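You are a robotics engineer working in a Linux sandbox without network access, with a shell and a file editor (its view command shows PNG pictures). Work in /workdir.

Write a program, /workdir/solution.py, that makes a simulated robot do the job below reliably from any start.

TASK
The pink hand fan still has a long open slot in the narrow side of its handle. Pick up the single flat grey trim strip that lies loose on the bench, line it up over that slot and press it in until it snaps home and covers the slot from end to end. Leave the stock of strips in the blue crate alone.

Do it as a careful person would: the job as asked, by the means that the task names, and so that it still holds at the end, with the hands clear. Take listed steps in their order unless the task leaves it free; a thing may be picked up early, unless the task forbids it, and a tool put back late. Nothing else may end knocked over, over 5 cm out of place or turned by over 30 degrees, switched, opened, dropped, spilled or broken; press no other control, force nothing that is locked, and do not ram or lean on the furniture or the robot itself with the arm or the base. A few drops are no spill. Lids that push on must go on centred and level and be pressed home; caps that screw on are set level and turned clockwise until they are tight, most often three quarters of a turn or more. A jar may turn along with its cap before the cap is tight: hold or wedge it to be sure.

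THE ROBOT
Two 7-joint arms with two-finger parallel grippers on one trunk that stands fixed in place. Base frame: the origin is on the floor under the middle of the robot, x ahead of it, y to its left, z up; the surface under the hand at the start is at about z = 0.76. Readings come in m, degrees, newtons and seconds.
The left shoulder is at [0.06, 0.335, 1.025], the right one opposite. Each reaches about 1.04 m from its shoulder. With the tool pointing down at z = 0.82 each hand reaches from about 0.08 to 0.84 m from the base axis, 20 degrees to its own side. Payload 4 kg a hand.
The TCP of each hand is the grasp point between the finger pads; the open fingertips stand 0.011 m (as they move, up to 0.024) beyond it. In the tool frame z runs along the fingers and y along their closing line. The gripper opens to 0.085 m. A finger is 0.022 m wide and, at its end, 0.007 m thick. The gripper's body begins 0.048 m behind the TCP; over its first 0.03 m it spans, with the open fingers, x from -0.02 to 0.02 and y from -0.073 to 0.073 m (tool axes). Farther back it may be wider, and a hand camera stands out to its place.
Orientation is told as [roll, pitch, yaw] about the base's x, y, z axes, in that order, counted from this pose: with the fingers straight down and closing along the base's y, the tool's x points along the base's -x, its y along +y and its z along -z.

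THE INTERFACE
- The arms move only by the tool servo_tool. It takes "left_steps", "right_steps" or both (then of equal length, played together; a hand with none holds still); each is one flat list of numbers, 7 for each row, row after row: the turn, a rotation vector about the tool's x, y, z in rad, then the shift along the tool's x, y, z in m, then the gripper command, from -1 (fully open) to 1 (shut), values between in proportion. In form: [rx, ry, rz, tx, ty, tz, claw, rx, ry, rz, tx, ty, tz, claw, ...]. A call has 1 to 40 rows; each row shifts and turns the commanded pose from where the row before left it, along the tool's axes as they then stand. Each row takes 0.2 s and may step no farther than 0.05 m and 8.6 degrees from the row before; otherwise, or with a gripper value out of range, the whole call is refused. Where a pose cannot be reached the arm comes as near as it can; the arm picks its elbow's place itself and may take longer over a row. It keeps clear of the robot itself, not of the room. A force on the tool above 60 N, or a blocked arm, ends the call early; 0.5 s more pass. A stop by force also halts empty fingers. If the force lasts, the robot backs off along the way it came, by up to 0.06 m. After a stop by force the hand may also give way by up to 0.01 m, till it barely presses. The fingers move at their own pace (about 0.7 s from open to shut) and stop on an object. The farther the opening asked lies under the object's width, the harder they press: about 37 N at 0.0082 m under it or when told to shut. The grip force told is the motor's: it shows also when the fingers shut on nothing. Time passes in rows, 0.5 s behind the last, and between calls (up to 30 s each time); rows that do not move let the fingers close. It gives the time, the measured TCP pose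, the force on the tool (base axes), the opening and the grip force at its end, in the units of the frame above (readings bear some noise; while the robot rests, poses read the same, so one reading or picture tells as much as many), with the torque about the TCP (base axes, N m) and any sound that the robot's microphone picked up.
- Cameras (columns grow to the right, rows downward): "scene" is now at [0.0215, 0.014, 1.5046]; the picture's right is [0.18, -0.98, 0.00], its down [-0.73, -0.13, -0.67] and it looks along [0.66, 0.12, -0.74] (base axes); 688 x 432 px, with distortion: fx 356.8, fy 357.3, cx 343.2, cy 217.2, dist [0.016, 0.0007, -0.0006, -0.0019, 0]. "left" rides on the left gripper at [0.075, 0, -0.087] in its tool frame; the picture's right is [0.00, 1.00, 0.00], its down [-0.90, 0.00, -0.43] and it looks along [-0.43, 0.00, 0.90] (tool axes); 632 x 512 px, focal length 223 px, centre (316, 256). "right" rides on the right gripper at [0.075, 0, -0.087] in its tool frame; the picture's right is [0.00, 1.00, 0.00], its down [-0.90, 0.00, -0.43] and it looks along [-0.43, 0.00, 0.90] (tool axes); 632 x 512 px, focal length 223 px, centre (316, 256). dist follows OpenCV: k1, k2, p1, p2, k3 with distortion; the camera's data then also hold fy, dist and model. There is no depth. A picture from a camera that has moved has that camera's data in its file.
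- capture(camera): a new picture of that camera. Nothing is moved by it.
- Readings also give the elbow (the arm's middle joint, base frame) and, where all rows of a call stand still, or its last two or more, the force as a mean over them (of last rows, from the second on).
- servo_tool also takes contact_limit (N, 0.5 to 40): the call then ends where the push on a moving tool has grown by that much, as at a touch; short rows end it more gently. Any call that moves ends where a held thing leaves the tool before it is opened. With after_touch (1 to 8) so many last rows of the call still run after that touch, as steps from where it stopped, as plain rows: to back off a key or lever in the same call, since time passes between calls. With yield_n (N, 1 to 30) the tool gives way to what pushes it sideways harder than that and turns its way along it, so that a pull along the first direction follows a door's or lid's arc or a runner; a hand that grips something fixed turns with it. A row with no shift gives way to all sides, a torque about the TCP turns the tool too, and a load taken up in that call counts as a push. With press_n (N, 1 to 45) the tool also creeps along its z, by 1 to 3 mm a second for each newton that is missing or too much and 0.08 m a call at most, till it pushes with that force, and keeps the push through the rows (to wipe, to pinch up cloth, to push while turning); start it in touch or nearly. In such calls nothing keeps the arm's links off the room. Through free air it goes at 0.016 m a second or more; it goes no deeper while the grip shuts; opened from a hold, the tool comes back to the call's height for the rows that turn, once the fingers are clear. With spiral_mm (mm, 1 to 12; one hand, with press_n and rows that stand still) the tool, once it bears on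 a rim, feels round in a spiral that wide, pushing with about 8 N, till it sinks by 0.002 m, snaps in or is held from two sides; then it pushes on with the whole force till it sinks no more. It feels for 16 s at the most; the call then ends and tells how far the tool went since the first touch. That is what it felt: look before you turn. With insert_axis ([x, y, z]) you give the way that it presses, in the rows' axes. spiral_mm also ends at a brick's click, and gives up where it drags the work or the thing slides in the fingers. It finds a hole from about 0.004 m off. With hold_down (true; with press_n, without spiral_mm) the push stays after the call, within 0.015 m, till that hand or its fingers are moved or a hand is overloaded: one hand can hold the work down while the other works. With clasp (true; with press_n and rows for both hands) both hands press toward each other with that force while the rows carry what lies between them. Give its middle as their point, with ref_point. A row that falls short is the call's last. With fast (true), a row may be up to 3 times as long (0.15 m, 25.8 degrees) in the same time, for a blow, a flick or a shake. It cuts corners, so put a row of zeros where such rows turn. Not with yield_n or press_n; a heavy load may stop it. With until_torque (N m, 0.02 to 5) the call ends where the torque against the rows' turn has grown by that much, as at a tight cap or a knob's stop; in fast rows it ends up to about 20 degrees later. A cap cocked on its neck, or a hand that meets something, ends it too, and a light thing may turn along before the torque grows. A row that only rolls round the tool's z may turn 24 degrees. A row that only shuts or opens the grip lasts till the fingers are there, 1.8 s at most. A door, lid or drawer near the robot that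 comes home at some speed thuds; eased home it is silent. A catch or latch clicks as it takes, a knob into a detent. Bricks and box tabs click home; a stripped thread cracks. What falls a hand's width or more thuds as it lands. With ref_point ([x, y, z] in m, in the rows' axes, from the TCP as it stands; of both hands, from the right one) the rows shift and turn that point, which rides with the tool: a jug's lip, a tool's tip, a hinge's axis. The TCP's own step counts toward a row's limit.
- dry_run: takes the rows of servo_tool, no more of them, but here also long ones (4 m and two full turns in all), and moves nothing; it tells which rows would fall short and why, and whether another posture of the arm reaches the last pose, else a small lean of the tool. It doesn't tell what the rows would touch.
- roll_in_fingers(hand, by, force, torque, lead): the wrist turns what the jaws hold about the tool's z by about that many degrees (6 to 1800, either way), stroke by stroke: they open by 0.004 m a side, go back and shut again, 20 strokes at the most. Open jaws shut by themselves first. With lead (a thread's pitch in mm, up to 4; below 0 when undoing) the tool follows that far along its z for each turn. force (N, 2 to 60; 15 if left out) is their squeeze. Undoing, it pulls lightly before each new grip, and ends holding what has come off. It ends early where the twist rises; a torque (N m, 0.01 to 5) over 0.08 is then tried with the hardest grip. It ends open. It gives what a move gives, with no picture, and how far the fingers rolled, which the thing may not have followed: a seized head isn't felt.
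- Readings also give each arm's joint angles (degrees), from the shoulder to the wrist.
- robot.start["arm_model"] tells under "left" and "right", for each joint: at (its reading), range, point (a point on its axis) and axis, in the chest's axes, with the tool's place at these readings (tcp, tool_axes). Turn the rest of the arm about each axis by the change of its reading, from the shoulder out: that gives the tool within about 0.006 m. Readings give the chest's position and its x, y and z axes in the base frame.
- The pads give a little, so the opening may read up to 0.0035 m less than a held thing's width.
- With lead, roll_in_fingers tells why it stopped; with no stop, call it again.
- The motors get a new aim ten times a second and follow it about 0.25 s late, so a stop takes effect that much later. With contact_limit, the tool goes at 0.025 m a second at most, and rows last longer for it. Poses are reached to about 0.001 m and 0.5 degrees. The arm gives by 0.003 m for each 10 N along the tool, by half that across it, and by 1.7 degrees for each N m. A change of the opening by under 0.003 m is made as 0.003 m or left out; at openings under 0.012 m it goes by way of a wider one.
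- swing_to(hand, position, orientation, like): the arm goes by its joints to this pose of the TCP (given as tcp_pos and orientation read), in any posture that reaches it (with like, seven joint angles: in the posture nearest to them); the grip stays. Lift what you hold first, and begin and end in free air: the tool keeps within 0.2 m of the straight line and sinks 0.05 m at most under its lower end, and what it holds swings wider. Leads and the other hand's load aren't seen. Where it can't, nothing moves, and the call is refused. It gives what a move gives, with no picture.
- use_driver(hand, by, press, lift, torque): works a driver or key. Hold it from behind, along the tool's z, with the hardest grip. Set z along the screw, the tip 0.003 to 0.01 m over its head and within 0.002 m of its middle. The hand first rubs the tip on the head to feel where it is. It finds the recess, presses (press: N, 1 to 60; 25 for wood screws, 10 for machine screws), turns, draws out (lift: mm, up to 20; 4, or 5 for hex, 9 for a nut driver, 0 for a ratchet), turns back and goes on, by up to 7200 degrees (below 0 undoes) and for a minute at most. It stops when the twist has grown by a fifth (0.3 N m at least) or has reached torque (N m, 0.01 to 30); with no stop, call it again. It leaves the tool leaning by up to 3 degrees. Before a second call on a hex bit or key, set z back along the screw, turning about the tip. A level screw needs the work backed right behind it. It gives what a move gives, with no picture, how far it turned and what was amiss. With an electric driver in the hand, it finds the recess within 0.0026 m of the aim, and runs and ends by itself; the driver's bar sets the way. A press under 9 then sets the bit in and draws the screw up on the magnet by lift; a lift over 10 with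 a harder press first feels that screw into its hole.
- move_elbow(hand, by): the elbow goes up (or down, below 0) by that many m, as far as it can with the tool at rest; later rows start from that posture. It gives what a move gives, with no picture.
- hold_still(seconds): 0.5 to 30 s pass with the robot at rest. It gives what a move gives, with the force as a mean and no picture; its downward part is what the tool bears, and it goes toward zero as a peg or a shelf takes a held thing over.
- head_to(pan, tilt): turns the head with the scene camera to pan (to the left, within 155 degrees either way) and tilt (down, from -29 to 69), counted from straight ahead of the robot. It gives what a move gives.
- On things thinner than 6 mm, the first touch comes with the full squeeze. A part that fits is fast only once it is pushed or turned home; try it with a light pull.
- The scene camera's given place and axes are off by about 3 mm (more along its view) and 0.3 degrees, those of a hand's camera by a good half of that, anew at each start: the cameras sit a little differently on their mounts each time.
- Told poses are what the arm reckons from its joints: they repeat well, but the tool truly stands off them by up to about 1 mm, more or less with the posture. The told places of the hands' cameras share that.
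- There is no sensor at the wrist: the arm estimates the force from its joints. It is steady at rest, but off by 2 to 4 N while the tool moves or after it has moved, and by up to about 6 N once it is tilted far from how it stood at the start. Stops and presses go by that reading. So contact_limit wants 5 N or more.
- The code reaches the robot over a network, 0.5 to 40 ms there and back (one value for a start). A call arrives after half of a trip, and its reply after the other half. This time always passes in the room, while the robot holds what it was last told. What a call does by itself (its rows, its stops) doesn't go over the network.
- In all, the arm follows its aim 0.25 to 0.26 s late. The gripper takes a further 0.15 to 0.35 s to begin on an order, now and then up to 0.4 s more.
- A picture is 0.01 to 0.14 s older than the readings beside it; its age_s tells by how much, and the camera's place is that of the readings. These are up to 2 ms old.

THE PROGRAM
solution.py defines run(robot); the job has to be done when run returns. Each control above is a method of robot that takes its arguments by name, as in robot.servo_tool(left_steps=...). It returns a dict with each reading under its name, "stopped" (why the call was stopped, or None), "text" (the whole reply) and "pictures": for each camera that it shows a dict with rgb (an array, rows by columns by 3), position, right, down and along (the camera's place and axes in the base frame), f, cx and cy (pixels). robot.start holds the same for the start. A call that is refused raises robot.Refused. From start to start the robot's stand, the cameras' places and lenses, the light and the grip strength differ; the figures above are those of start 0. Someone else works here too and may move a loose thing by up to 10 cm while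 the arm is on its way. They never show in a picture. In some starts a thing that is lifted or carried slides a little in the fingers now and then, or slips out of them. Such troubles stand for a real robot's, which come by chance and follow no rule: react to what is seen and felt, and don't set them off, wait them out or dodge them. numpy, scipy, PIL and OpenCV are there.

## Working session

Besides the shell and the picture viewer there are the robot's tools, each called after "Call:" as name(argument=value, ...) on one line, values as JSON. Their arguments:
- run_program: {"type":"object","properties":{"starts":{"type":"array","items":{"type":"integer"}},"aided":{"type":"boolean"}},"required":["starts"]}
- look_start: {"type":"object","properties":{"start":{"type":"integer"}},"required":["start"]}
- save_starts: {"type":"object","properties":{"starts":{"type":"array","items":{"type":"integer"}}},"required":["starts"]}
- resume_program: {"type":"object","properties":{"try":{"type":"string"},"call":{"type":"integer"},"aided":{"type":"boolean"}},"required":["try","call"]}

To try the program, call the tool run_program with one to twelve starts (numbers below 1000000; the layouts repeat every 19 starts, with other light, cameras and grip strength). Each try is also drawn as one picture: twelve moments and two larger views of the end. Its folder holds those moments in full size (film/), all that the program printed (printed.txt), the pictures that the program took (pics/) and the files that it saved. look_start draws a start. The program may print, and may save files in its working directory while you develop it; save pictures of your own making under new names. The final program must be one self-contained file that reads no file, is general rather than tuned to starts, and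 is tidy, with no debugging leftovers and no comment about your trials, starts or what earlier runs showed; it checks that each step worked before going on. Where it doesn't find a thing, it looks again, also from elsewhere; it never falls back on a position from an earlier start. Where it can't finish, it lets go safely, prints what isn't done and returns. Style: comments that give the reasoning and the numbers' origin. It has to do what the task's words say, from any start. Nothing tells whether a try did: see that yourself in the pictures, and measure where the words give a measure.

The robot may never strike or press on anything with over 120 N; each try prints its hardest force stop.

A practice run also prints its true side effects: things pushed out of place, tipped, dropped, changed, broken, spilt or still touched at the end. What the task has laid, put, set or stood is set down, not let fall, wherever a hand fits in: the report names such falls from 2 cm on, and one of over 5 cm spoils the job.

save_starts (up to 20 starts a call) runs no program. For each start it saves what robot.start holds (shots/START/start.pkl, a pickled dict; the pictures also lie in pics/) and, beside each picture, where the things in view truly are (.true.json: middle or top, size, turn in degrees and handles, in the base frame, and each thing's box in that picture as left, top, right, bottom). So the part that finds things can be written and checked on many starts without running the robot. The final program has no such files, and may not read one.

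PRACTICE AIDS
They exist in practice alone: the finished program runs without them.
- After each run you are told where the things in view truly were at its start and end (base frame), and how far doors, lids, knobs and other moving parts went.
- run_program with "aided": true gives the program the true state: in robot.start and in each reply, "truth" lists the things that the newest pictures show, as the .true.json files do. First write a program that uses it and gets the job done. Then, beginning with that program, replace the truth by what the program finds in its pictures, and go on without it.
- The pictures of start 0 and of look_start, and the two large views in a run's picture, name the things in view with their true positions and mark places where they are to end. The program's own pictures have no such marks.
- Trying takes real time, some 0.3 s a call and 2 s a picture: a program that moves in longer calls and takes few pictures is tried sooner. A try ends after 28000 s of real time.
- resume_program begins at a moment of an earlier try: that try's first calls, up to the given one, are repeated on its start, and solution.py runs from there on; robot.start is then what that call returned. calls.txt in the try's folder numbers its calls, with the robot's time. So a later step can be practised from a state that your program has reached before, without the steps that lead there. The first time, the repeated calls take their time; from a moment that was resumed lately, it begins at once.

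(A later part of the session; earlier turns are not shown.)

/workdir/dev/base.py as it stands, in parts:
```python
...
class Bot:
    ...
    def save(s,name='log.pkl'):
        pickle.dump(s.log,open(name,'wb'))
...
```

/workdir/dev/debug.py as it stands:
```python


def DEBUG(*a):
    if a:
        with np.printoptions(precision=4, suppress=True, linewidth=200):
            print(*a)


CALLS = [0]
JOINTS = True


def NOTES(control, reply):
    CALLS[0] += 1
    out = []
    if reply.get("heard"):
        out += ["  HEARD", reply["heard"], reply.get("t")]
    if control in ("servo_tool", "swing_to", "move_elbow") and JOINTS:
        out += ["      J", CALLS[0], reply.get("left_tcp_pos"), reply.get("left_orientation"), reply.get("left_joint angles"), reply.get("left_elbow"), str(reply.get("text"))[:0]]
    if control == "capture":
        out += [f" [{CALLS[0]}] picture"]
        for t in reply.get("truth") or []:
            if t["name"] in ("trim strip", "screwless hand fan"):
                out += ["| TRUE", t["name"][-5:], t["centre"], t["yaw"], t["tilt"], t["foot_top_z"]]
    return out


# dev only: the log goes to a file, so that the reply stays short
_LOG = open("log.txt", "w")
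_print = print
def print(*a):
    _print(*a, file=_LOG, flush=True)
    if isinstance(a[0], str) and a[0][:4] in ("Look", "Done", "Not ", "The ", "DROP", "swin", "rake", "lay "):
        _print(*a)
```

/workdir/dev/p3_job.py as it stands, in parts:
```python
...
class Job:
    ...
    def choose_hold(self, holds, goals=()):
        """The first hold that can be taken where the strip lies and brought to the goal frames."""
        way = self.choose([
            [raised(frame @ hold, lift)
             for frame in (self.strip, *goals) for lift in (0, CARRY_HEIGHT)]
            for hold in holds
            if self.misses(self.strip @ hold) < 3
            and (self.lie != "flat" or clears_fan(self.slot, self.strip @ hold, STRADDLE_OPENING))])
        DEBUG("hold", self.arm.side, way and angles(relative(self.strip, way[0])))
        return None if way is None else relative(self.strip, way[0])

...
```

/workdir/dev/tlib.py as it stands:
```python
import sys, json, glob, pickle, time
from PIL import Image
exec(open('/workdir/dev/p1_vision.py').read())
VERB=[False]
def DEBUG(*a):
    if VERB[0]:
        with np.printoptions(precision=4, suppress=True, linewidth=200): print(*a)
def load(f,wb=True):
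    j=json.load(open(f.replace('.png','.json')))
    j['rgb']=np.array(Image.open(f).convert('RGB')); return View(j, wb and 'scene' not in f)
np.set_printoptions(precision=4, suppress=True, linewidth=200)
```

```bash
cd /workdir && cat dev/p1_vision.py
```

```text
"""Snap the loose trim strip into the slot in the handle of the hand fan.

The head camera finds strip and fan roughly. The hand camera then measures both from straight
above, so that its mounting error is the same for both and cancels. The strip is pinched by its
long edges, lined up over the slot, let go just above it and pressed until the snap is heard.
Every round of the job begins with a fresh look at the strip, so a strip that was moved or has
slipped out of the fingers is taken up from wherever and however it lies.

Lengths are in metres and angles in degrees. A pose is a 4 x 4 matrix in the base frame.
"""
from contextlib import suppress

import cv2
import numpy as np
from scipy.ndimage import gaussian_filter1d
from scipy.optimize import least_squares
from scipy.spatial.transform import Rotation

MM = 1e-3
BENCH_Z = 0.76                          # as stated; a fingertip measures it before it matters
BENCH_ZONE = (0.25, 1.10, -0.55, 0.55)  # x and y limits of the bench within the arms' reach

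# Sizes of the two parts, measured in close pictures and by touch.
# Strip frame: the middle of its upper face, x toward the cut-out for the charging port.
STRIP_LENGTH, STRIP_WIDTH, STRIP_THICKNESS = 85 * MM, 14.3 * MM, 2 * MM
CUTOUT_X = 31.4 * MM
RING_X, RING_RADIUS = 22.4 * MM, 1.7 * MM  # a mark that only the outer face has
# Slot frame: the middle of the slot at the level of its rim, x toward the fan's head. The port
# lies at that end, so the strip is home where the two frames coincide.
SLOT_LENGTH, SLOT_WIDTH, SLOT_DEPTH = 71.2 * MM, 9.1 * MM, 2 * MM  # the dark opening in the recess
HANDLE_WIDTH, BUTT_X, BUTT_RADIUS = 23.9 * MM, -45.7 * MM, 10.5 * MM
NOSE_X, NOSE_RADIUS = 68.9 * MM, 10.7 * MM
HEAD_X, HEAD_WIDTH, HEAD_TOP = (71 * MM, 127 * MM), 58 * MM, 10 * MM
RIM_HEIGHT = 42.4 * MM  # of the slot's middle over the bench
FAN_SLOPE = 3.2         # the fan rests on its butt and on its thicker head


# ---------------------------------------------------------------------------------------- poses

def pose(position=(0, 0, 0), heading=0.0, slope=0.0, roll=0.0):
    """A frame whose x axis points along heading and rises by slope."""
    matrix = np.eye(4)
    matrix[:3, :3] = Rotation.from_euler("ZYX", [heading, -slope, roll], degrees=True).as_matrix()
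    matrix[:3, 3] = position
    return matrix


def angles(matrix):
    """Heading, slope and roll of a pose."""
    return Rotation.from_matrix(matrix[:3, :3]).as_euler("ZYX", degrees=True) * [1, -1, 1]


def place(matrix, points):
    return np.asarray(points) @ matrix[:3, :3].T + matrix[:3, 3]


def relative(frame, matrix):
    return np.linalg.inv(frame) @ matrix


def raised(matrix, by):
    return pose((0, 0, by)) @ matrix


def at_height(matrix, z):
    return raised(matrix, z - matrix[2, 3])


def wrap(angle):
    return (angle + 180) % 360 - 180


def agree(first, second, along, across, turn):
    """Whether two poses are the same seen from above, within these limits."""
    miss = relative(pose(first[:3, 3], angles(first)[0]), second)
    return abs(miss[0, 3]) < along and abs(miss[1, 3]) < across and abs(angles(miss)[0]) < turn


# --------------------------------------------------------------------------------------- vision

class View:
    """A picture with its camera, split into the layers in which the parts stand out."""

    def __init__(self, picture, shows_gripper=False):
        self.picture = picture
        self.position = np.asarray(picture["position"], float)
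        self.axes = np.array([picture[name] for name in ("right", "down", "along")], float)
        rgb, gain = picture["rgb"].astype(np.float32), np.ones(3, np.float32)
        if shows_gripper:
            # Its body, a slightly bluish black at the picture's foot, tells the colour cast.
            rows, columns = rgb.shape[:2]
            cast = rgb[-rows // 8:, columns * 4 // 9:columns * 5 // 9].mean((0, 1))
            gain = np.float32([0.98, 1, 1.03]) * cast[1] / cast
        red, green, blue = np.moveaxis(np.minimum(rgb * gain, 255), 2, 0)
        other = np.maximum(red, green)
        # Highlights are clipped and so have no cast; they keep their blue, or they'd turn yellow.
        kept_blue = np.maximum(blue, rgb[..., 2] * gain[2] ** (1 - (rgb[..., 2] / 255) ** 3))
        self.layers = {
            "grey": (red + green + blue) / 3,
            "red": red,
            "blue": blue,
            "pale": np.minimum(red, blue),  # fan and strip, but not the red, green or blue things
            "bluish": kept_blue - other,    # the strip, but not the white, pink or green things
            # The same with the camera's gamma undone, so that an edge shows where it truly is.
            "tint": 255 * ((blue / 255) ** 2.2 - (other / 255) ** 2.2),
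        }

    def project(self, points):
        x, y, z = np.moveaxis((points - self.position) @ self.axes.T, -1, 0)
        x, y = x / np.maximum(z, 0.01), y / np.maximum(z, 0.01)
        lens = self.picture
        if lens.get("dist") is not None:
            k1, k2, p1, p2, k3 = lens["dist"]
            r2 = x * x + y * y
            gain = 1 + r2 * (k1 + r2 * (k2 + r2 * k3))
            x, y = (x * gain + 2 * p1 * x * y + p2 * (r2 + 2 * x * x),
                    y * gain + 2 * p2 * x * y + p1 * (r2 + 2 * y * y))
        return np.stack([lens["cx"] + lens["f"] * x,
                         lens["cy"] + lens.get("fy", lens["f"]) * y], -1)

    def sample(self, layer, pixels):
        """The layer at a 2-D array of pixel positions; 0 outside the picture."""
        pixels = np.clip(pixels, -1e4, 1e4).astype(np.float32)
        return cv2.remap(self.layers[layer], pixels[..., 0], pixels[..., 1], cv2.INTER_CUBIC)

    def at(self, layer, points):
        return self.sample(layer, self.project(points))


def around(matrix, reach):
    x, y = matrix[:2, 3]
    return x - reach, x + reach, y - reach, y + reach


def level_grid(zone, height, cell):
    xs, ys = np.arange(zone[0], zone[1], cell), np.arange(zone[2], zone[3], cell)
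    return np.stack(np.broadcast_arrays(xs[None, :], ys[:, None], height), -1)


def stadium(x, y, length, width):
    """Distance outside a round-ended bar that lies along x."""
    return np.hypot(np.maximum(np.abs(x) - (length - width) / 2, 0), y) - width / 2


# A template gives a thing's brightness from above, and the area in which that is compared.

def strip_template(x, y):
    outside = stadium(x, y, STRIP_LENGTH, STRIP_WIDTH)
    return outside < 0, outside < 9 * MM


def upright_strip_template(x, y):
    """Compared well past its ends, so that the longer edges of other things score less."""
    outside = stadium(x, y, STRIP_LENGTH - STRIP_WIDTH / 2, 1.3 * STRIP_THICKNESS)
    return outside < 0, stadium(x, y, STRIP_LENGTH + 50 * MM, 20 * MM) < 0


def slot_template(x, y):
    outside = stadium(x, y, SLOT_LENGTH, SLOT_WIDTH)
    return outside > 0, outside < 6 * MM


def fan_template(x, y):
    handle = stadium(x - (NOSE_X + BUTT_X) / 2, y, NOSE_X - BUTT_X, HANDLE_WIDTH)
    head = np.maximum(np.maximum(HEAD_X[0] - x, x - HEAD_X[1]), np.abs(y) - HEAD_WIDTH / 2)
    outside = np.minimum(handle, head)
    return (outside < 0) - 0.5 * (stadium(x, y, SLOT_LENGTH, SLOT_WIDTH) < 0), outside < 14 * MM


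def match(view, layers, template, radius, grid, headings):
    """The best four (score, pose) of a template on a level grid, by normalised correlation.

    That score, at most 1, hardly depends on the light or a colour cast. layers gives each layer
    with the contrast under which it is taken for mere grain; radius bounds the template.
    """
    cell = grid[0, 1, 0] - grid[0, 0, 0]
    plans = [(view.at(layer, grid), grain) for layer, grain in layers.items()]
    size = 2 * int(radius / cell) + 1
    u, v = np.meshgrid(*2 * [(np.arange(3 * size) - (3 * size - 1) / 2) * cell / 3])
    best, best_heading = np.full(grid.shape[:2], -1.0, np.float32), np.zeros(grid.shape[:2])
    for heading in headings:
        c, s = np.cos(np.radians(heading)), np.sin(np.radians(heading))
        shade, weight = (cv2.resize(np.float32(part), (size, size), interpolation=cv2.INTER_AREA)
                         for part in template(c * u + s * v, c * v - s * u))
        weight /= weight.sum()
        shade -= (weight * shade).sum()
        shade /= np.sqrt((weight * shade ** 2).sum())
        score = 0
        for plan, grain in plans:
            variance = cv2.filter2D(plan ** 2, -1, weight) - cv2.filter2D(plan, -1, weight) ** 2
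            score += cv2.filter2D(plan, -1, weight * shade) / np.sqrt(np.abs(variance) + grain ** 2)
        best_heading[score > best] = heading
        best = np.maximum(best, score)
    peaks = np.argwhere(best == cv2.dilate(best, np.ones((int(0.05 / cell) | 1,) * 2)))
    peaks = sorted(map(tuple, peaks), key=lambda peak: -best[peak])[:4]
    return [(best[peak] / len(plans), pose(grid[peak], best_heading[peak])) for peak in peaks]


def strip_candidates(view, zone, cell):
    grid = level_grid(zone, BENCH_Z + STRIP_THICKNESS, cell)
    return match(view, {"pale": 12, "bluish": 5}, strip_template, 53 * MM, grid, range(0, 180, 4))


def fan_candidates(view, zone, cell):
    grid = level_grid(zone, BENCH_Z + RIM_HEIGHT, cell)
    return match(view, {"pale": 20}, fan_template, 145 * MM, grid, range(0, 360, 5))


def outline(x0, x1, width, radius, z=0.0):
    """Rows of point and anticlockwise tangent round a rectangle with rounded corners."""
    rows = [(x, side * width / 2, z, -side, 0, 0)
            for x in np.arange(x0 + radius, x1 - radius, 1.5 * MM) for side in (1, -1)]
    for turn in np.radians(np.arange(5, 360, 10)):
        c, s = np.cos(turn), np.sin(turn)
        rows.append(((x1 - radius if c > 0 else x0 + radius) + radius * c,
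                     np.sign(s) * (width / 2 - radius) + radius * s, z, -s, c, 0))
    return np.array(rows)


def handle_outline():
    body = outline(BUTT_X, 2 * NOSE_X, HANDLE_WIDTH, BUTT_RADIUS)
    nose = outline(0, NOSE_X, 2 * NOSE_RADIUS, NOSE_RADIUS)
    taper = NOSE_X - NOSE_RADIUS  # the handle narrows just before its nose; that part is left out
    return np.vstack([body[body[:, 0] < taper - 6 * MM], nose[nose[:, 0] > taper + MM]])


STRIP_EDGE = outline(-STRIP_LENGTH / 2, STRIP_LENGTH / 2, STRIP_WIDTH, STRIP_WIDTH / 2)
SLOT_EDGE = outline(-SLOT_LENGTH / 2, SLOT_LENGTH / 2, SLOT_WIDTH, SLOT_WIDTH / 2, -SLOT_DEPTH)
HANDLE_EDGE = handle_outline()
# What the fingers neither hide nor shade while they hold the strip's middle.
STRIP_ENDS = STRIP_EDGE[np.abs(STRIP_EDGE[:, 0]) > 20 * MM]
HANDLE_ENDS = HANDLE_EDGE[(HANDLE_EDGE[:, 0] > 28 * MM) | (HANDLE_EDGE[:, 0] < -38 * MM)]
# Kinds of edge: a layer, and the least change in it per pixel, outward, that is more than grain.
ON_BENCH = ("grey", -6)  # strip and fan are brighter than the bench
DARK_HOLE = ("red", 6)   # the slot is darker than the pink handle
ON_FAN = ("bluish", -2)  # tells the strip from the shadow of the recess beside it
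IN_HAND = ("tint", -2)   # stays true where the ground behind the strip is now bright, now dark


def find_edges(view, frame, edge, kind, search):
    """Across each outline point, the steepest edge of this kind within search pixels."""
    layer, step = kind
    pixels = view.project(place(frame, edge[:, :3]))
    tangent = view.project(place(frame, edge[:, :3] + 0.1 * MM * edge[:, 3:])) - pixels
    tangent /= np.linalg.norm(tangent, axis=1, keepdims=True)
    outward = tangent[:, ::-1] * [-1, 1]
    offsets = np.arange(-search - 2, search + 2.01, 0.25)  # 2 px spare each side for smoothing
    line = pixels[:, None] + outward[:, None] * offsets[:, None]
    profile = np.mean([view.sample(layer, line + k * tangent[:, None]) for k in (-0.7, 0, 0.7)], 0)
    rise = 4 * np.sign(step) * gaussian_filter1d(profile, 2.0, axis=1, order=1)
    top = np.argmax(rise[:, 8:-8], 1) + 8
    before, peak, after = (rise[np.arange(len(top)), top + k] for k in (-1, 0, 1))
    vertex = np.clip((before - after) / np.minimum(before - 2 * peak + after, -1e-6), -2, 2) / 8
    return pixels + outward * (offsets[top] + vertex)[:, None], outward, peak > abs(step)


def fit(view, guess, edge, kind, doubt):
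    """Move a pose till its outline lies on the picture's edges.

    doubt is how far the guess may be off in its x, y, z (mm), heading, slope and roll. Gives the
    pose and the share of the outline that has an edge within 0.6 px.
    """
    doubt = np.r_[doubt, 0.4]  # the seventh unknown: bright things bloom by some tenths of a pixel
    values = np.zeros(7)

    def frame(values):
        return guess @ pose(values[:3] * MM, *values[3:6])

    def misses(values):
        pixels = view.project(place(frame(values), edge[:, :3]))
        return ((pixels - found) * outward).sum(1) + values[6]

    def cost(values):
        # A Cauchy loss, so that edges of other things do not pull; it tightens with the search.
        soft = 0.2 * search
        miss = misses(values)[clear]
        miss = np.sign(miss) * np.sqrt(np.log1p((miss / soft) ** 2)) * soft
        return np.r_[miss / 0.3, values / doubt]  # an edge is found to about 0.3 px

    for search in (9, 5, 3, 1.5) if doubt[:3].max() > 5 else (5, 3, 1.5):
        found, outward, clear = find_edges(view, frame(values), edge, kind, search)
        values = least_squares(cost, values, x_scale=np.minimum(doubt, 1), max_nfev=30).x
    share = np.mean(clear & (np.abs(misses(values)) < 0.6))
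    DEBUG("    fit", len(edge), kind[0], round(share, 2), values.round(2))
    return frame(values), share


def fit_handle(view, slot, edge=HANDLE_EDGE):
    """The slot's pose from the handle's outline, for when the strip hides the slot itself."""
    slot, share = fit(view, slot, edge, ON_BENCH, (6, 6, 0.7, 3, 0.1, 0.1))
    return slot if share > 0.65 else None  # a strip lying across it hides up to a quarter


def find_cutout(view, strip):
    """How clearly the cut-out shows at the strip's x end, and its x there.

    It is darker or less blue than the face 4 mm to either side. It is sought over 10 mm, since a
    strip that lies tilted is placed less well along its length.
    """
    grid = level_grid((CUTOUT_X - 9 * MM, CUTOUT_X + 9 * MM, -2.5 * MM, 2.6 * MM), 0, 0.25 * MM)
    dips = 0
    for layer in ("blue", "bluish"):
        profile = gaussian_filter1d(view.at(layer, place(strip, grid)).mean(0), 3)
        dips += np.maximum(np.minimum(profile[:-32], profile[32:]) - profile[16:-16], 0)
    return dips.max(), grid[0, 16 + dips.argmax(), 0]


def turned_to_cutout(view, strip):
    """The strip's pose with x toward its cut-out; None if it has none, and so is no strip."""
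    ways = strip, strip @ pose(heading=180)
    dips = [find_cutout(view, way)[0] for way in ways]
    DEBUG("    cutout", np.round(dips))
    if abs(dips[0] - dips[1]) < 30:  # the cut-out makes about 50 or more, other things under 20
        return None
    return ways[np.argmax(dips)]


def shows_ring(view, strip):
    """Whether the outer face is up. Needs a view from 0.15 m or nearer."""
    turns = np.radians(np.arange(0, 360, 15))
    circle = np.stack([np.cos(turns), np.sin(turns), 0 * turns], -1)
    circles = (RING_RADIUS + np.array([-1.1, 0, 1.1]) * MM)[:, None, None] * circle
    expected = pose((find_cutout(view, strip)[1] - CUTOUT_X + RING_X, 0, 0))
    contrasts = []
    for centre in level_grid(around(expected, 0.9 * MM), 0, 0.3 * MM).reshape(-1, 3):
        inside, on, outside = view.at("grey", place(strip, centre + circles)).mean(1)
        contrasts.append(((inside + outside) / 2 - on) / max(on, 50))
    DEBUG("    ring", round(max(contrasts), 3))
    return max(contrasts) > 0.02  # even blurred, the ring is 3 % darker; grain makes about 1 %


def see_flat_strip(view, near):
    """The strip lying flat on the bench within 0.2 m of a place, or None."""
    for score, guess in strip_candidates(view, around(near, 0.2), 1.5 * MM)[:3]:
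        DEBUG("  flat?", round(score, 2), guess[:3, 3], angles(guess)[0])
        if score > 0.4:
            strip, share = fit(view, guess, STRIP_EDGE, ON_BENCH, (5, 5, 5, 4, 0.3, 0.3))
            strip = turned_to_cutout(view, strip)
            if share > 0.75 and strip is not None and abs(strip[2, 3] - guess[2, 3]) < 12 * MM:
                return strip
    return None


def match_on_fan(view, slot, template, height, least_score):
    """The pose, at a height over the rim, of a strip whose middle is over the handle; or None."""
    grid = level_grid(around(slot, 0.1), slot[2, 3] + height, MM)
    headings = angles(slot)[0] + np.arange(-90, 90, 3)
    for score, guess in match(view, {"bluish": 5}, template, 68 * MM, grid, headings):
        x, y = relative(slot, guess)[:2, 3]
        DEBUG("  on fan?", template.__name__[:7], round(score, 2), guess[:3, 3], angles(guess)[0])
        if score > least_score and abs(x) < 50 * MM and abs(y) < HANDLE_WIDTH / 2:
            return slot @ pose((x, y, height), angles(relative(slot, guess))[0])
    return None


def see_strip_on_fan(view, slot):
    """The strip lying on the handle or in its recess, or None."""
    # It scores 0.8 to 0.9; the face of an upright strip, seen aslant, scores up to 0.6.
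    guess = match_on_fan(view, slot, strip_template, STRIP_THICKNESS, 0.68)
    if guess is None:
        # Glare washes its colour out; but then an open slot, at 150 levels or less, still shows.
        middle_line = place(slot, level_grid((-34 * MM, 27 * MM, 0, MM), 0, MM))
        if view.at("grey", middle_line).min() < 180:
            return None
        guess = raised(slot, STRIP_THICKNESS)
    strip, share = fit(view, guess, STRIP_EDGE, ON_FAN, (3, 3, 0.7, 3, 0.3, 0.3))
    return turned_to_cutout(view, strip) if share > 0.55 else None


def see_upright_on_fan(view, slot):
    """The strip standing on its edge across the slot, or None."""
    # It scores 0.5 to 0.6; the edges of a flat strip or of the handle stay under 0.4.
    return match_on_fan(view, slot, upright_strip_template, 9 * MM, 0.44)


def see_leaning_strip(view, near):
    """Place and direction of a strip that leans on something, or None.

    Its outline may then be anything, so it is known by its colour: in light or shade its blue
    exceeds its red and green by 15 % or more, that of the other pale things by 12 % at the most.
    """
    grid = level_grid(around(near, 0.2), BENCH_Z + STRIP_WIDTH, MM)
    bluish, red = (cv2.GaussianBlur(view.at(layer, grid), (0, 0), 1) for layer in ("bluish", "red"))
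    coloured = (bluish > 0.13 * np.maximum(red, 100)) & (red > 55)  # dark things are left out
    _, labels, stats, _ = cv2.connectedComponentsWithStats(np.uint8(coloured))
    bars = []
    for label in 1 + np.flatnonzero(stats[1:, cv2.CC_STAT_AREA] > 80):
        points = grid[labels == label]
        variances, axes = np.linalg.eigh(np.cov(points[:, :2].T))
        width, length = np.sqrt(12 * np.abs(variances))  # as for an evenly filled bar
        DEBUG("  unsettled?", points.mean(0), round(length * 1e3), round(width * 1e3))
        if 0.6 < length / STRIP_LENGTH < 1.25 and width < 1.4 * STRIP_WIDTH:
            bars.append(pose(points.mean(0), np.degrees(np.arctan2(axes[1, 1], axes[0, 1]))))
    return min(bars, key=lambda bar: np.linalg.norm((bar - near)[:2, 3]), default=None)


def see_upright_strip(view, near):
    """The same for a strip that stands on its edge, and so is too thin to show much colour."""
    grid = level_grid(around(near, 0.14), BENCH_Z + STRIP_WIDTH, MM)
    score, strip = match(view, {"blue": 12, "bluish": 3}, upright_strip_template, 68 * MM, grid,
                         range(0, 180, 2))[0]
    DEBUG("  upright?", round(score, 2), strip[:3, 3], angles(strip)[0])
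    return strip if score > 0.62 else None  # the bench's own edge scores up to 0.6


def see_slot(view, near, may_be_covered=False):
    """The slot's pose if the fan is within 0.25 m of a place, or None."""
    for score, fan in fan_candidates(view, around(near, 0.25), 2 * MM)[:2]:
        DEBUG("  fan?", round(score, 2), fan[:3, 3], angles(fan)[0])
        if score > 0.5:
            grid = level_grid(around(fan, 60 * MM), fan[2, 3] - SLOT_DEPTH, MM)
            headings = angles(fan)[0] + np.linspace(-5, 5, 9)
            guess = match(view, {"grey": 10}, slot_template, 43 * MM, grid, headings)[0][1]
            slot, share = fit(view, guess @ pose((0, 0, SLOT_DEPTH), slope=FAN_SLOPE),
                              SLOT_EDGE, DARK_HOLE, (5, 5, 5, 4, 0.2, 0.2))
            if share > 0.85 and abs(slot[2, 3] - fan[2, 3]) < 14 * MM:
                return slot
            if may_be_covered:
                return fit_handle(view, at_height(fan, near[2, 3]) @ pose(slope=FAN_SLOPE))
    return None


def bare_places(view, strip):
    """Points of the bench, each with its distance from the nearest edge or thing but the strip."""
    cell = 4 * MM
    grid = level_grid(BENCH_ZONE, BENCH_Z + STRIP_THICKNESS, cell)
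    grey = view.at("grey", grid)
    plain = (np.abs(grey - cv2.blur(grey, (9, 9))) < 18) & (grey > 0)  # the mats are mottled by 10
    plain |= np.linalg.norm(grid - strip[:3, 3], axis=-1) < 0.07
    room = cell * cv2.distanceTransform(np.pad(np.uint8(plain), 1), cv2.DIST_L2, 5)[1:-1, 1:-1]
    places = zip(grid[::5, ::5].reshape(-1, 3), room[::5, ::5].ravel())
    return [(point, free) for point, free in places if free > 0.11]  # strip and gripper need that
```

```bash
cd /workdir && cat dev/p2_arm.py; cat dev/build.py; cat dev/x_drop.py dev/s_side.py
```

```text
# ------------------------------------------------------------------------------------------ arm

# Hand frame: the back corner of the nearly shut fingertips, half a finger's width behind the TCP
# and 24 mm beyond it; z runs up the fingers and x toward the camera. With a slope the hand leans
# back. That corner is then its lowest part, fit to pinch a thin thing off the bench, and at a
# slope of 30 to 40 the camera stands straight over it.
HAND_IN_TOOL = pose((-11 * MM, 0, 24 * MM), roll=180)
TOOL_IN_HAND = np.linalg.inv(HAND_IN_TOOL)
FULL_OPENING = 85 * MM
CARRY_HEIGHT = 65 * MM  # over the bench; the fan's head is 52 mm high
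ARRIVED = (6 * MM, 6 * MM, 6 * MM, 4)  # along, across, up, turned: far more than friction leaves
# The gripper from its tips upward: z, its back and front x, and how far it stands out beside the
# opening. From the stated sizes, and from the hand camera's picture for the fingers' linkage.
GRIPPER_SHAPE = MM * np.array([(0, -2, 24, 7), (10, -2, 24, 12), (38, -2, 24, 13),
                               (42, -2, 24, 30), (60, -2, 24, 45), (72, -30, 52, 55),
                               (110, -30, 52, 62)])


class Setback(Exception):
    """A step did not work out; the job goes on with a fresh look."""


class Unfinished(Exception):
    """The job cannot be done."""


def clears_fan(slot, hand, opening):
    """Whether the gripper keeps clear of the fan, which stands on its side and may topple."""
    z, back, front, beside = np.linspace(GRIPPER_SHAPE[:-1], GRIPPER_SHAPE[1:], 6).reshape(-1, 4).T
    x = np.linspace(back, front, 7)[:, None]
    y = np.linspace(-1, 1, 13)[:, None] * (opening / 2 + beside)
    points = np.stack(np.broadcast_arrays(x, y, z), -1).reshape(-1, 3)
    x, y, z = place(relative(slot, hand), points).T
    margin = 6 * MM  # covers the errors of camera and arm, and the button on the handle's side
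    return not any(((x > begin - margin) & (x < HEAD_X[1] + margin)
                    & (np.abs(y) < width / 2 + margin) & (z < top + margin)).any()
                   for begin, width, top in ((BUTT_X, HANDLE_WIDTH, 0),
                                             (HEAD_X[0], HEAD_WIDTH, HEAD_TOP)))


class Arm:
    """One arm, moved by poses of its hand frame."""

    def __init__(self, job, side):
        self.job, self.side = job, side
        self.sign = 1 if side == "left" else -1
        self.opening = FULL_OPENING
        self.at_rest = None  # its readings when first parked
        self.unreached = []  # poses that it fell short of
        model = job.readings["arm_model"][side]
        shoulder, elbow, wrist = (np.array(model["point"][joint]) for joint in (1, 3, 5))
        self.shoulder = shoulder + job.readings["chest position"]
        self.span = np.linalg.norm(elbow - shoulder) + np.linalg.norm(wrist - elbow)
        self.hand_length = np.linalg.norm(np.array(model["tcp"]) - wrist)

    def reading(self, name):
        return np.array(self.job.readings[f"{self.side}_{name}"], float)

    def hand(self):
        roll, pitch, heading = self.reading("orientation")
        tool = pose(self.reading("tcp_pos"), heading, -pitch, roll) @ pose(slope=180)
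        return tool @ HAND_IN_TOOL

    def holds(self, width, give=2.5 * MM):
        return self.opening < width and -give < self.reading("grip_width") - width < 2.5 * MM

    def bearing(self, point):
        x, y = point[:2] - self.shoulder[:2]
        return np.degrees(np.arctan2(y, x))

    def wrist(self, hand):
        return place(hand @ TOOL_IN_HAND, (0, 0, -self.hand_length))

    def reaches(self, hand):
        """With the elbow bent by less than its 145, and the wrist (117 at most) not turned back."""
        wrist = self.wrist(hand)
        return (0.37 * self.span < np.linalg.norm(wrist - self.shoulder) < self.span - 0.02
                and abs(wrap(angles(hand)[0] - self.bearing(wrist))) < 125
                and sum(agree(missed, hand, 0.03, 0.03, 15) for missed in self.unreached) < 2)

    def is_at(self, target, along, across, up, turn):
        return (agree(target, self.hand(), along, across, turn)
                and abs(self.hand()[2, 3] - target[2, 3]) < up)

    def rows(self, waypoints, step):
        """Rows through the waypoints, none longer than step nor turning by over 8 degrees.

        The fingertips' height changes evenly, so they never dip. Seen from above it is the wrist
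        that goes straight, which keeps the whole way within reach if its ends are.
        """
        def coordinates(hand):
            # Headings are counted round the way to the bench's middle, so as never to turn back.
            heading, lean, roll = angles(hand)
            heading = wrap(heading + 25 * self.sign) - 25 * self.sign
            return np.r_[self.wrist(hand)[:2], hand[2, 3], heading, lean, roll]

        def hand_at(x, y, z, *attitude):
            offset = self.wrist(pose((0, 0, 0), *attitude))
            return pose((x - offset[0], y - offset[1], z), *attitude)

        def longest_step(path):
            tcps = [(hand @ TOOL_IN_HAND)[:3, 3] for hand in path]
            return np.linalg.norm(np.diff(tcps, axis=0), axis=1).max()

        rows, here = [], self.hand()
        for target in waypoints:
            ends = coordinates(here), coordinates(target)
            fine = [hand_at(*along) for along in np.linspace(*ends, 11)]
            turn = np.abs(ends[1] - ends[0])[3:].sum()
            count = int(max(10 * longest_step(fine) / step, turn / 8))
            for along in np.linspace(*ends, count + 2)[1:]:
                there = hand_at(*along)
                change = relative(here @ TOOL_IN_HAND, there @ TOOL_IN_HAND)
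                rows.append([*Rotation.from_matrix(change[:3, :3]).as_rotvec(), *change[:3, 3],
                             1 - 2 * self.opening / FULL_OPENING])
                here = there
        return rows

    def move(self, *waypoints, step=0.04, **limits):
        """Move the hand; gives the reason if it was stopped on the way."""
        rows = self.rows(waypoints, step)
        for first in range(0, len(rows), 40):
            steps = [float(value) for row in rows[first:first + 40] for value in row]
            reply = self.job.call("servo_tool", **{f"{self.side}_steps": steps}, **limits)
            if reply["stopped"]:
                DEBUG("  stopped:", reply["stopped"][:100], self.hand()[:3, 3])
                return reply["stopped"]
        return None

    def go(self, *waypoints, step=0.04):
        """A move through free air, which has to arrive."""
        stopped = self.move(*waypoints, step=step)
        if stopped:
            raise Setback(stopped)
        if not self.is_at(waypoints[-1], *ARRIVED):
            self.unreached.append(waypoints[-1])
            raise Setback(f"the {self.side} arm fell short")

    def rise(self, z):
        if self.hand()[2, 3] < z - 3 * MM:
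            self.go(at_height(self.hand(), z), step=0.02)

    def fingers(self, opening):
        self.opening = opening
        self.move(self.hand())

    def park(self):
        """Beside the bench's middle, out of the other arm's way and the head camera's view."""
        self.move(at_height(self.hand(), max(self.hand()[2, 3], BENCH_Z + 0.14)),
                  pose((0.40, 0.42 * self.sign, 1.03), -100 * self.sign))
        if self.at_rest is None:
            self.at_rest = list(map(self.reading, ("tcp_pos", "orientation", "joint angles")))

    def unwind(self):
        """Park in the first posture: moves with a straight wrist wind the joints to their ends."""
        self.park()
        position, orientation, joints = self.at_rest
        DEBUG("  unwind", self.reading("joint angles"), joints)
        if np.abs(self.reading("joint angles") - joints).max() > 30:
            with suppress(self.job.robot.Refused):  # then the posture as it is has to do
                self.job.call("swing_to", hand=self.side, position=position.tolist(),
                              orientation=orientation.tolist(), like=joints.tolist())
            DEBUG("  unwound", self.reading("joint angles"), self.job.readings["t"], self.job.readings["stopped"])

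    def hover(self, target):
        """Bring the empty hand over a pose.

        A wrist that has flipped on the way would soon reach a joint's end, so then it comes anew.
        """
        self.rise(self.job.bench + CARRY_HEIGHT)
        self.opening = FULL_OPENING
        self.move(raised(target, CARRY_HEIGHT))
        if self.reading("joint angles")[5] < 0:
            DEBUG("flipped", self.reading("joint angles"))
            self.unwind()
        if not self.is_at(raised(target, CARRY_HEIGHT), *ARRIVED):
            self.go(raised(target, CARRY_HEIGHT))

    def look(self):
        reply = self.job.call("capture", camera=self.side)
        return View(reply["pictures"][self.side], shows_gripper=True)

    def touch_down(self, depth):
        """Lower the hand till it bears on something; gives its height there.

        The force estimate is noisy enough to stop a free move, so a touch counts only once a
        further try gets no deeper.
        """
        floor = self.hand()[2, 3] - depth
        for _ in range(5):
            before = self.hand()[2, 3]
            stopped = self.move(at_height(self.hand(), floor), step=MM, contact_limit=5)
            if before - self.hand()[2, 3] < 0.6 * MM:
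                return self.hand()[2, 3]
            if not stopped:
                break
        raise Setback("the fingers felt nothing where they should have touched")

    def land(self, target, *limits):
        """Come down on a pose within the limits of is_at, more exactly than one move does.

        Friction leaves the hand up to 1 mm short, and small corrections do not move it at all.
        But the shortfall repeats, so the hand comes in again the same way with a better aim.
        """
        for gain in (1, 0.7, 0.5, 0.5, 0.5, 0.5):
            miss = relative(self.hand(), target)
            aim = self.hand() @ pose(gain * miss[:3, 3], *(gain * angles(miss)))
            run_up = place(pose(heading=angles(aim)[0]), (-2 * MM, 2.5 * MM, 4 * MM))
            self.go(pose(run_up) @ aim, aim)
            DEBUG("  landed", (relative(pose(target[:3, 3], angles(target)[0]), self.hand())[:3, 3] * 1e3).round(2), round(angles(self.hand())[0] - angles(target)[0], 2))
            if self.is_at(target, *limits):
                return
"""build.py [final] [extra files]: writes solution.py"""
import sys
parts = [open(f'/workdir/dev/{n}.py').read() for n in ('p1_vision', 'p2_arm', 'p3_job')]
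if sys.argv[1:] == ['final']:
    text = ''.join(l for l in ''.join(parts).splitlines(True) if not l.lstrip().startswith('DEBUG('))
else:
    text = parts[0] + open('/workdir/dev/debug.py').read() + parts[1] + parts[2] + ''.join(open(f).read() for f in sys.argv[1:])
compile(text, 'solution.py', 'exec')
open('/workdir/solution.py', 'w').write(text)
print(len(text.splitlines()), 'lines')


# dev only: the first seatings drop the strip on purpose, to try the recoveries
_seat = Job.seat
def seat(self):
    self.dropped = getattr(self, "dropped", 0) + 1
    if self.dropped > DROPS or self.swung:
        return _seat(self)
    rng = np.random.default_rng()
    x, y, gap, yaw, roll = SCENARIO(rng)
    print("DROP", np.round([x, y, gap, yaw, roll], 1))
    arm = self.arm
    target = self.over_rim(self.slot @ pose((x * MM, y * MM, 0), yaw, 0, roll) @ np.linalg.inv(self.grip), gap * MM)
    arm.rise(max(self.bench + CARRY_HEIGHT, target[2, 3]))
    arm.go(at_height(target, max(self.bench + CARRY_HEIGHT, target[2, 3])), target, step=0.02)
    arm.fingers(30 * MM)
    arm.fingers(30 * MM)
    raise Setback("dropped on purpose")
Job.seat = seat

DROPS = 2
def SCENARIO(rng):
    return rng.uniform(-8, 8), rng.choice([-1, 1]) * rng.uniform(1, 4), rng.uniform(3, 7), rng.uniform(-3, 3), rng.uniform(-3, 3)
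```

```bash
cd /workdir && python3 - <<'E'
from PIL import Image
ims=[Image.open(f'runs/061_start140090/pics/{n}_left.png').crop((166,100,466,400)).resize((600,600),Image.LANCZOS) for n in ('049','066','126')]
o=Image.new('RGB',(1800,600))
for i,m in enumerate(ims): o.paste(m,(600*i,0))
o.save('dev/v.png')
E
cat runs/061_start140090/calls.txt | sed -n 40,120p | cut -c1-120; tail -8 runs/061_start140090/log.txt; ls dev
```

```text
40 70.0 s servo_tool
41 70.9 s servo_tool
42 71.8 s servo_tool
43 73.5 s servo_tool
44 74.4 s servo_tool
45 75.8 s servo_tool
46 77.0 s servo_tool
47 78.3 s servo_tool
48 79.2 s servo_tool
49 80.3 s servo_tool
50 81.7 s servo_tool
51 83.2 s servo_tool
52 84.5 s servo_tool
53 84.5 s capture
54 90.0 s servo_tool
55 94.5 s servo_tool
56 94.5 s capture
57 97.1 s servo_tool
58 97.2 s capture
59 99.6 s servo_tool
60 100.7 s servo_tool
61 102.1 s servo_tool
62 102.1 s capture
63 103.6 s servo_tool
64 105.1 s servo_tool
65 105.1 s capture
66 110.0 s servo_tool
67 113.7 s servo_tool
68 113.7 s capture
69 115.6 s servo_tool
70 115.6 s capture
71 117.9 s servo_tool
72 119.1 s servo_tool
73 120.2 s servo_tool
74 120.2 s capture
75 121.6 s servo_tool
76 122.5 s servo_tool
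77 122.5 s capture
78 125.7 s servo_tool
79 126.8 s servo_tool
80 126.9 s capture
81 128.1 s servo_tool
82 129.8 s servo_tool
83 129.8 s capture
84 132.9 s servo_tool
85 134.0 s servo_tool
86 134.1 s capture
87 135.6 s servo_tool
88 136.5 s servo_tool
89 137.4 s servo_tool
90 138.6 s servo_tool
91 139.5 s servo_tool
92 144.4 s servo_tool
93 148.9 s servo_tool
94 148.9 s capture
95 151.6 s servo_tool
96 151.6 s capture
97 153.8 s servo_tool
98 154.9 s servo_tool
99 156.1 s servo_tool
100 156.1 s capture
101 157.4 s servo_tool
102 158.1 s servo_tool
103 159.1 s servo_tool
104 159.1 s capture
105 162.2 s servo_tool
106 163.3 s servo_tool
107 163.3 s capture
108 164.7 s servo_tool
109 166.3 s servo_tool
110 166.3 s capture
111 169.7 s servo_tool
112 170.9 s servo_tool
113 170.9 s capture
114 172.4 s servo_tool
115 173.3 s servo_tool
116 174.4 s servo_tool
117 175.6 s servo_tool
118 180.3 s servo_tool
119 184.2 s swing_to
120 188.7 s servo_tool
 [162] picture | TRUE d fan [0.813, -0.077, 0.783] -19.0 3 [0.76, 0.806] | TRUE strip [0.803, -0.073, 0.801] -19.0 177 [0.798, 0.805]
  on fan? strip_t 0.78 [ 0.8035 -0.0704  0.8027] -19.05922419129514
    fit 132 bluish 0.86 [ 0.3  -0.05  0.25 -0.12 -0.12 -0.02  0.1 ]
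    cutout [142.   0.]
    ring 0.006
hold left None
Not done: the strip is not pressed into the slot, because no hand gets hold of the strip, which lies loose on the fan
      J 163 [0.3994, 0.4083, 1.057] [0.3, -0.1, 80.0] [-41.9, 8.2, -33.2, 97.1, 4.8, 76.3, 107.7] [0.098, 0.372, 1.4421] 
base.py
blob.pkl
build.py
calib.py
cands.pkl
cut.png
debug.py
ends.png
final_v1.py
final_v2.py
final_v3.py
final_v4.py
final_v5.py
log.sh
log2.sh
onfanring.pkl
outline.py
p1_draft1.py
p1_v2.bak
p1_v3.bak
p1_v4.bak
p1_vision.py
p2_arm.py
p2_draft1.py
p3_draft1.py
p3_job.py
p3_v2.bak
p3_v5.bak
rect.py
rect2.py
ring.pkl
ringposes.pkl
room.png
s_butt.py
s_line.py
s_mix.py
s_near.py
s_rim.py
s_side.py
slots.pkl
steep.png
t1.py
t2.py
t3.py
t4.py
t5.py
t_251.py
t_83.py
t_blob.py
t_blob2.py
t_blob3.py
t_blob4.py
t_cast.py
t_col.py
t_cov.py
t_cut.py
t_cut2.py
t_cut3.py
t_cut4.py
t_ends.py
t_fade.py
t_fade2.py
t_fade3.py
t_fade4.py
t_fade5.py
t_fade6.py
t_fade7.py
t_gamma.py
t_grip.py
t_hand.py
t_margin.py
t_onfan.py
t_pale.py
t_pinches.py
t_ring.py
t_ring2.py
t_ring3.py
t_ring4.py
t_ring5.py
t_ring6.py
t_ring7.py
t_room.py
t_scene.py
t_seq.py
t_upright.py
t_wb.py
tlib.py
v.png
vis0.py
x1.py
x2.py
x_askew.py
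x_drop.py
x_grip.py
x_head.py
x_posture.py
```

View /workdir/dev/v.png

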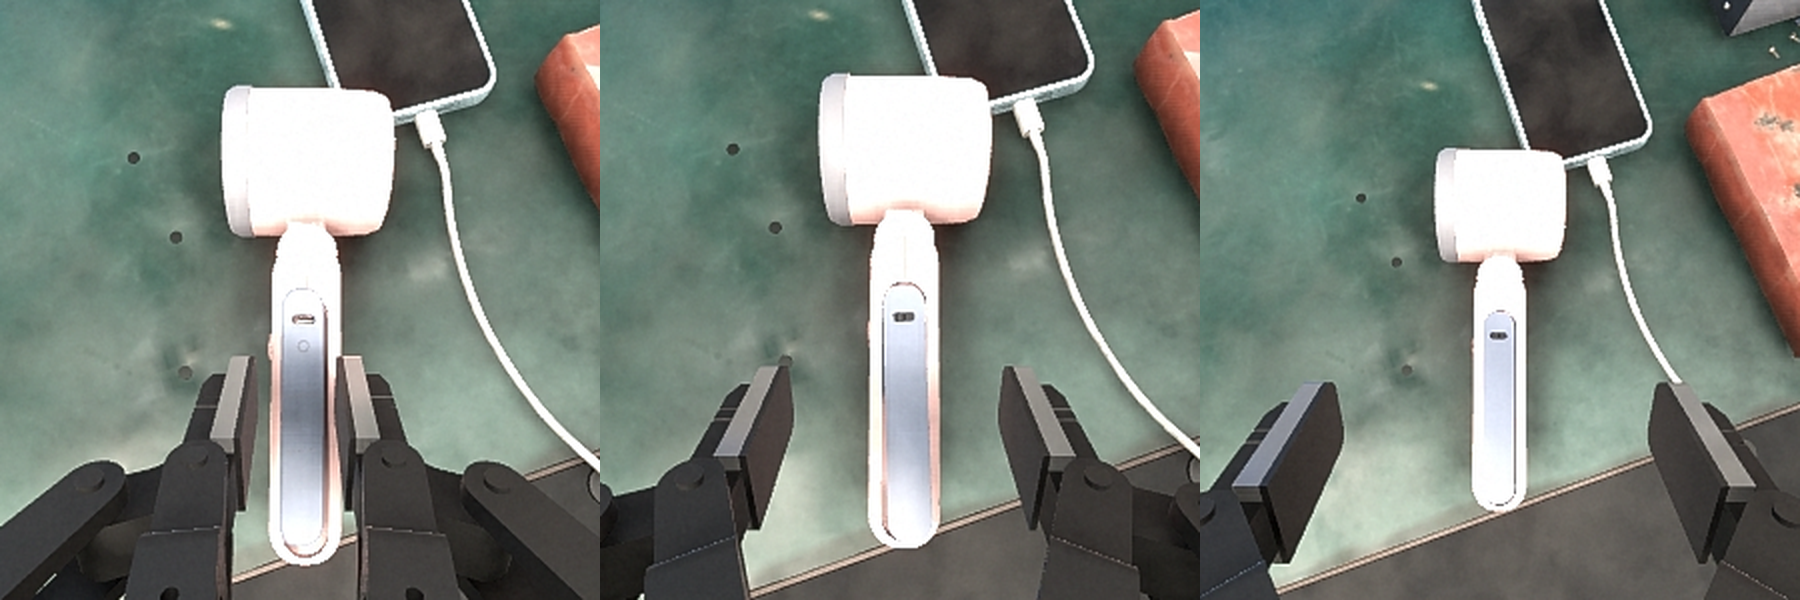

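```bash
cd /workdir && cat dev/t_251.py; cat dev/debug.py; cat > dev/t_140.py <<'E'


# dev only: resume with the bench as felt, and more tries
_init = Job.__init__
def init(self, robot):
    import pickle
    robot.start.setdefault("arm_model", pickle.load(open("/workdir/dev/model140.pkl", "rb")))
    _init(self, robot)
    self.bench = 0.75944
Job.__init__ = init
E
ls shots | head -50
```

```text
exec(open('/workdir/dev/tlib.py').read())
last={}
def DEBUG(*a):
    if a: last[a[0].strip()]=a[1:]
tiles=[]
for f in sorted(glob.glob('runs/058_start251091/pics/*_left.png')):
    if int(f.split('/')[-1][:3])<356: continue
    v=load(f)
    near=pose((0.795,-0.1,BENCH_Z+RIM_HEIGHT))
    fan=fan_candidates(v,around(near,0.25),2*MM)[0][1]
    slot=fit_handle(v,fan@pose(slope=FAN_SLOPE))
    if slot is None: print(f,'no handle'); slot=fan@pose(slope=FAN_SLOPE)
    s=see_strip_on_fan(v,slot)
    r=relative(slot,s) if s is not None else None
    if s is not None: shows_ring(v,s)
    print(f.split('/')[-1],v.position.round(3),None if r is None else ((r[:3,3]*1e3).round(2),round(angles(r)[0],2),'ring',last['ring']))
    xs,ys=np.meshgrid(np.arange(-60,75,0.36)*MM,np.arange(22,-22,-0.36)*MM)
    px=v.project(place(slot,np.stack([xs,ys,0*xs],-1))).astype(np.float32)
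    t=cv2.remap(v.picture['rgb'],px[...,0],px[...,1],cv2.INTER_CUBIC)
    cv2.putText(t,f.split('/')[-1][:3],(4,14),0,0.5,(255,255,0),1); tiles.append(t)
while len(tiles)%4: tiles.append(0*tiles[0])
Image.fromarray(np.vstack([np.hstack(tiles[i:i+4]) for i in range(0,len(tiles),4)])).save('/workdir/dev/cut.png')


def DEBUG(*a):
    if a:
        with np.printoptions(precision=4, suppress=True, linewidth=200):
            print(*a)


CALLS = [0]
JOINTS = True


def NOTES(control, reply):
    CALLS[0] += 1
    out = []
    if reply.get("heard"):
        out += ["  HEARD", reply["heard"], reply.get("t")]
    if control in ("servo_tool", "swing_to", "move_elbow") and JOINTS:
        out += ["      J", CALLS[0], reply.get("left_tcp_pos"), reply.get("left_orientation"), reply.get("left_joint angles"), reply.get("left_elbow"), str(reply.get("text"))[:0]]
    if control == "capture":
        out += [f" [{CALLS[0]}] picture"]
        for t in reply.get("truth") or []:
            if t["name"] in ("trim strip", "screwless hand fan"):
                out += ["| TRUE", t["name"][-5:], t["centre"], t["yaw"], t["tilt"], t["foot_top_z"]]
    return out


# dev only: the log goes to a file, so that the reply stays short
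_LOG = open("log.txt", "w")
_print = print
def print(*a):
    _print(*a, file=_LOG, flush=True)
    if isinstance(a[0], str) and a[0][:4] in ("Look", "Done", "Not ", "The ", "DROP", "swin", "rake", "lay "):
        _print(*a)
0
1
10
11
12
13
14
15
16
17
18
2
3
4
5
6
7
8
9
```

```bash
cd /workdir && cat > dev/t_140.py <<'E'


# dev only: resume with the bench as felt
_init = Job.__init__
def init(self, robot):
    _init(self, robot)
    self.bench = 0.75944
Job.__init__ = init
E
cp dev/p3_job.py dev/p3_v6pre.bak
sed -i 's/if self.misses(self.strip @ hold) < 3/if self.misses(self.strip @ hold) < 7/' dev/p3_job.py && python3 dev/build.py dev/t_140.py
```

```text
1180 lines
```

Call:
resume_program(try="061_start140090", call=92, aided=true)

```text
start 140090: the program ran to its end; ended at 451 s after 214 calls; force stops 0; side effects: none; picture: runs/062_start140090/film.png
truly, at the start (base frame, m): screwless hand fan middle [0.813, -0.079, 0.783], turned -18.0 degrees; trim strip middle [0.72, 0.05, 0.761], turned -90.0 degrees
truly, at the end (base frame, m): screwless hand fan middle [0.811, -0.076, 0.783], turned -17.0 degrees
truly, parts that move: fan head turns from 0 (shut) to 80 (open) degrees: 0 at the start, 0 to 3.3 on the way, 3.3 at the end; driver bit turns from 0 (shut) to 360 (open) degrees: -0 at the start, -0 to -0 on the way, -0 at the end
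Looking again: the fingers missed the strip
Looking again: the fingers missed the strip
Looking again: the fingers missed the strip
Looking again: the fingers missed the strip
Looking again: the fingers missed the strip
Looking again: the fingers missed the strip
Looking again: the fingers missed the strip
Not done: the strip is not pressed into the slot, because no hand gets hold of the strip, which lies loose on the fan
```

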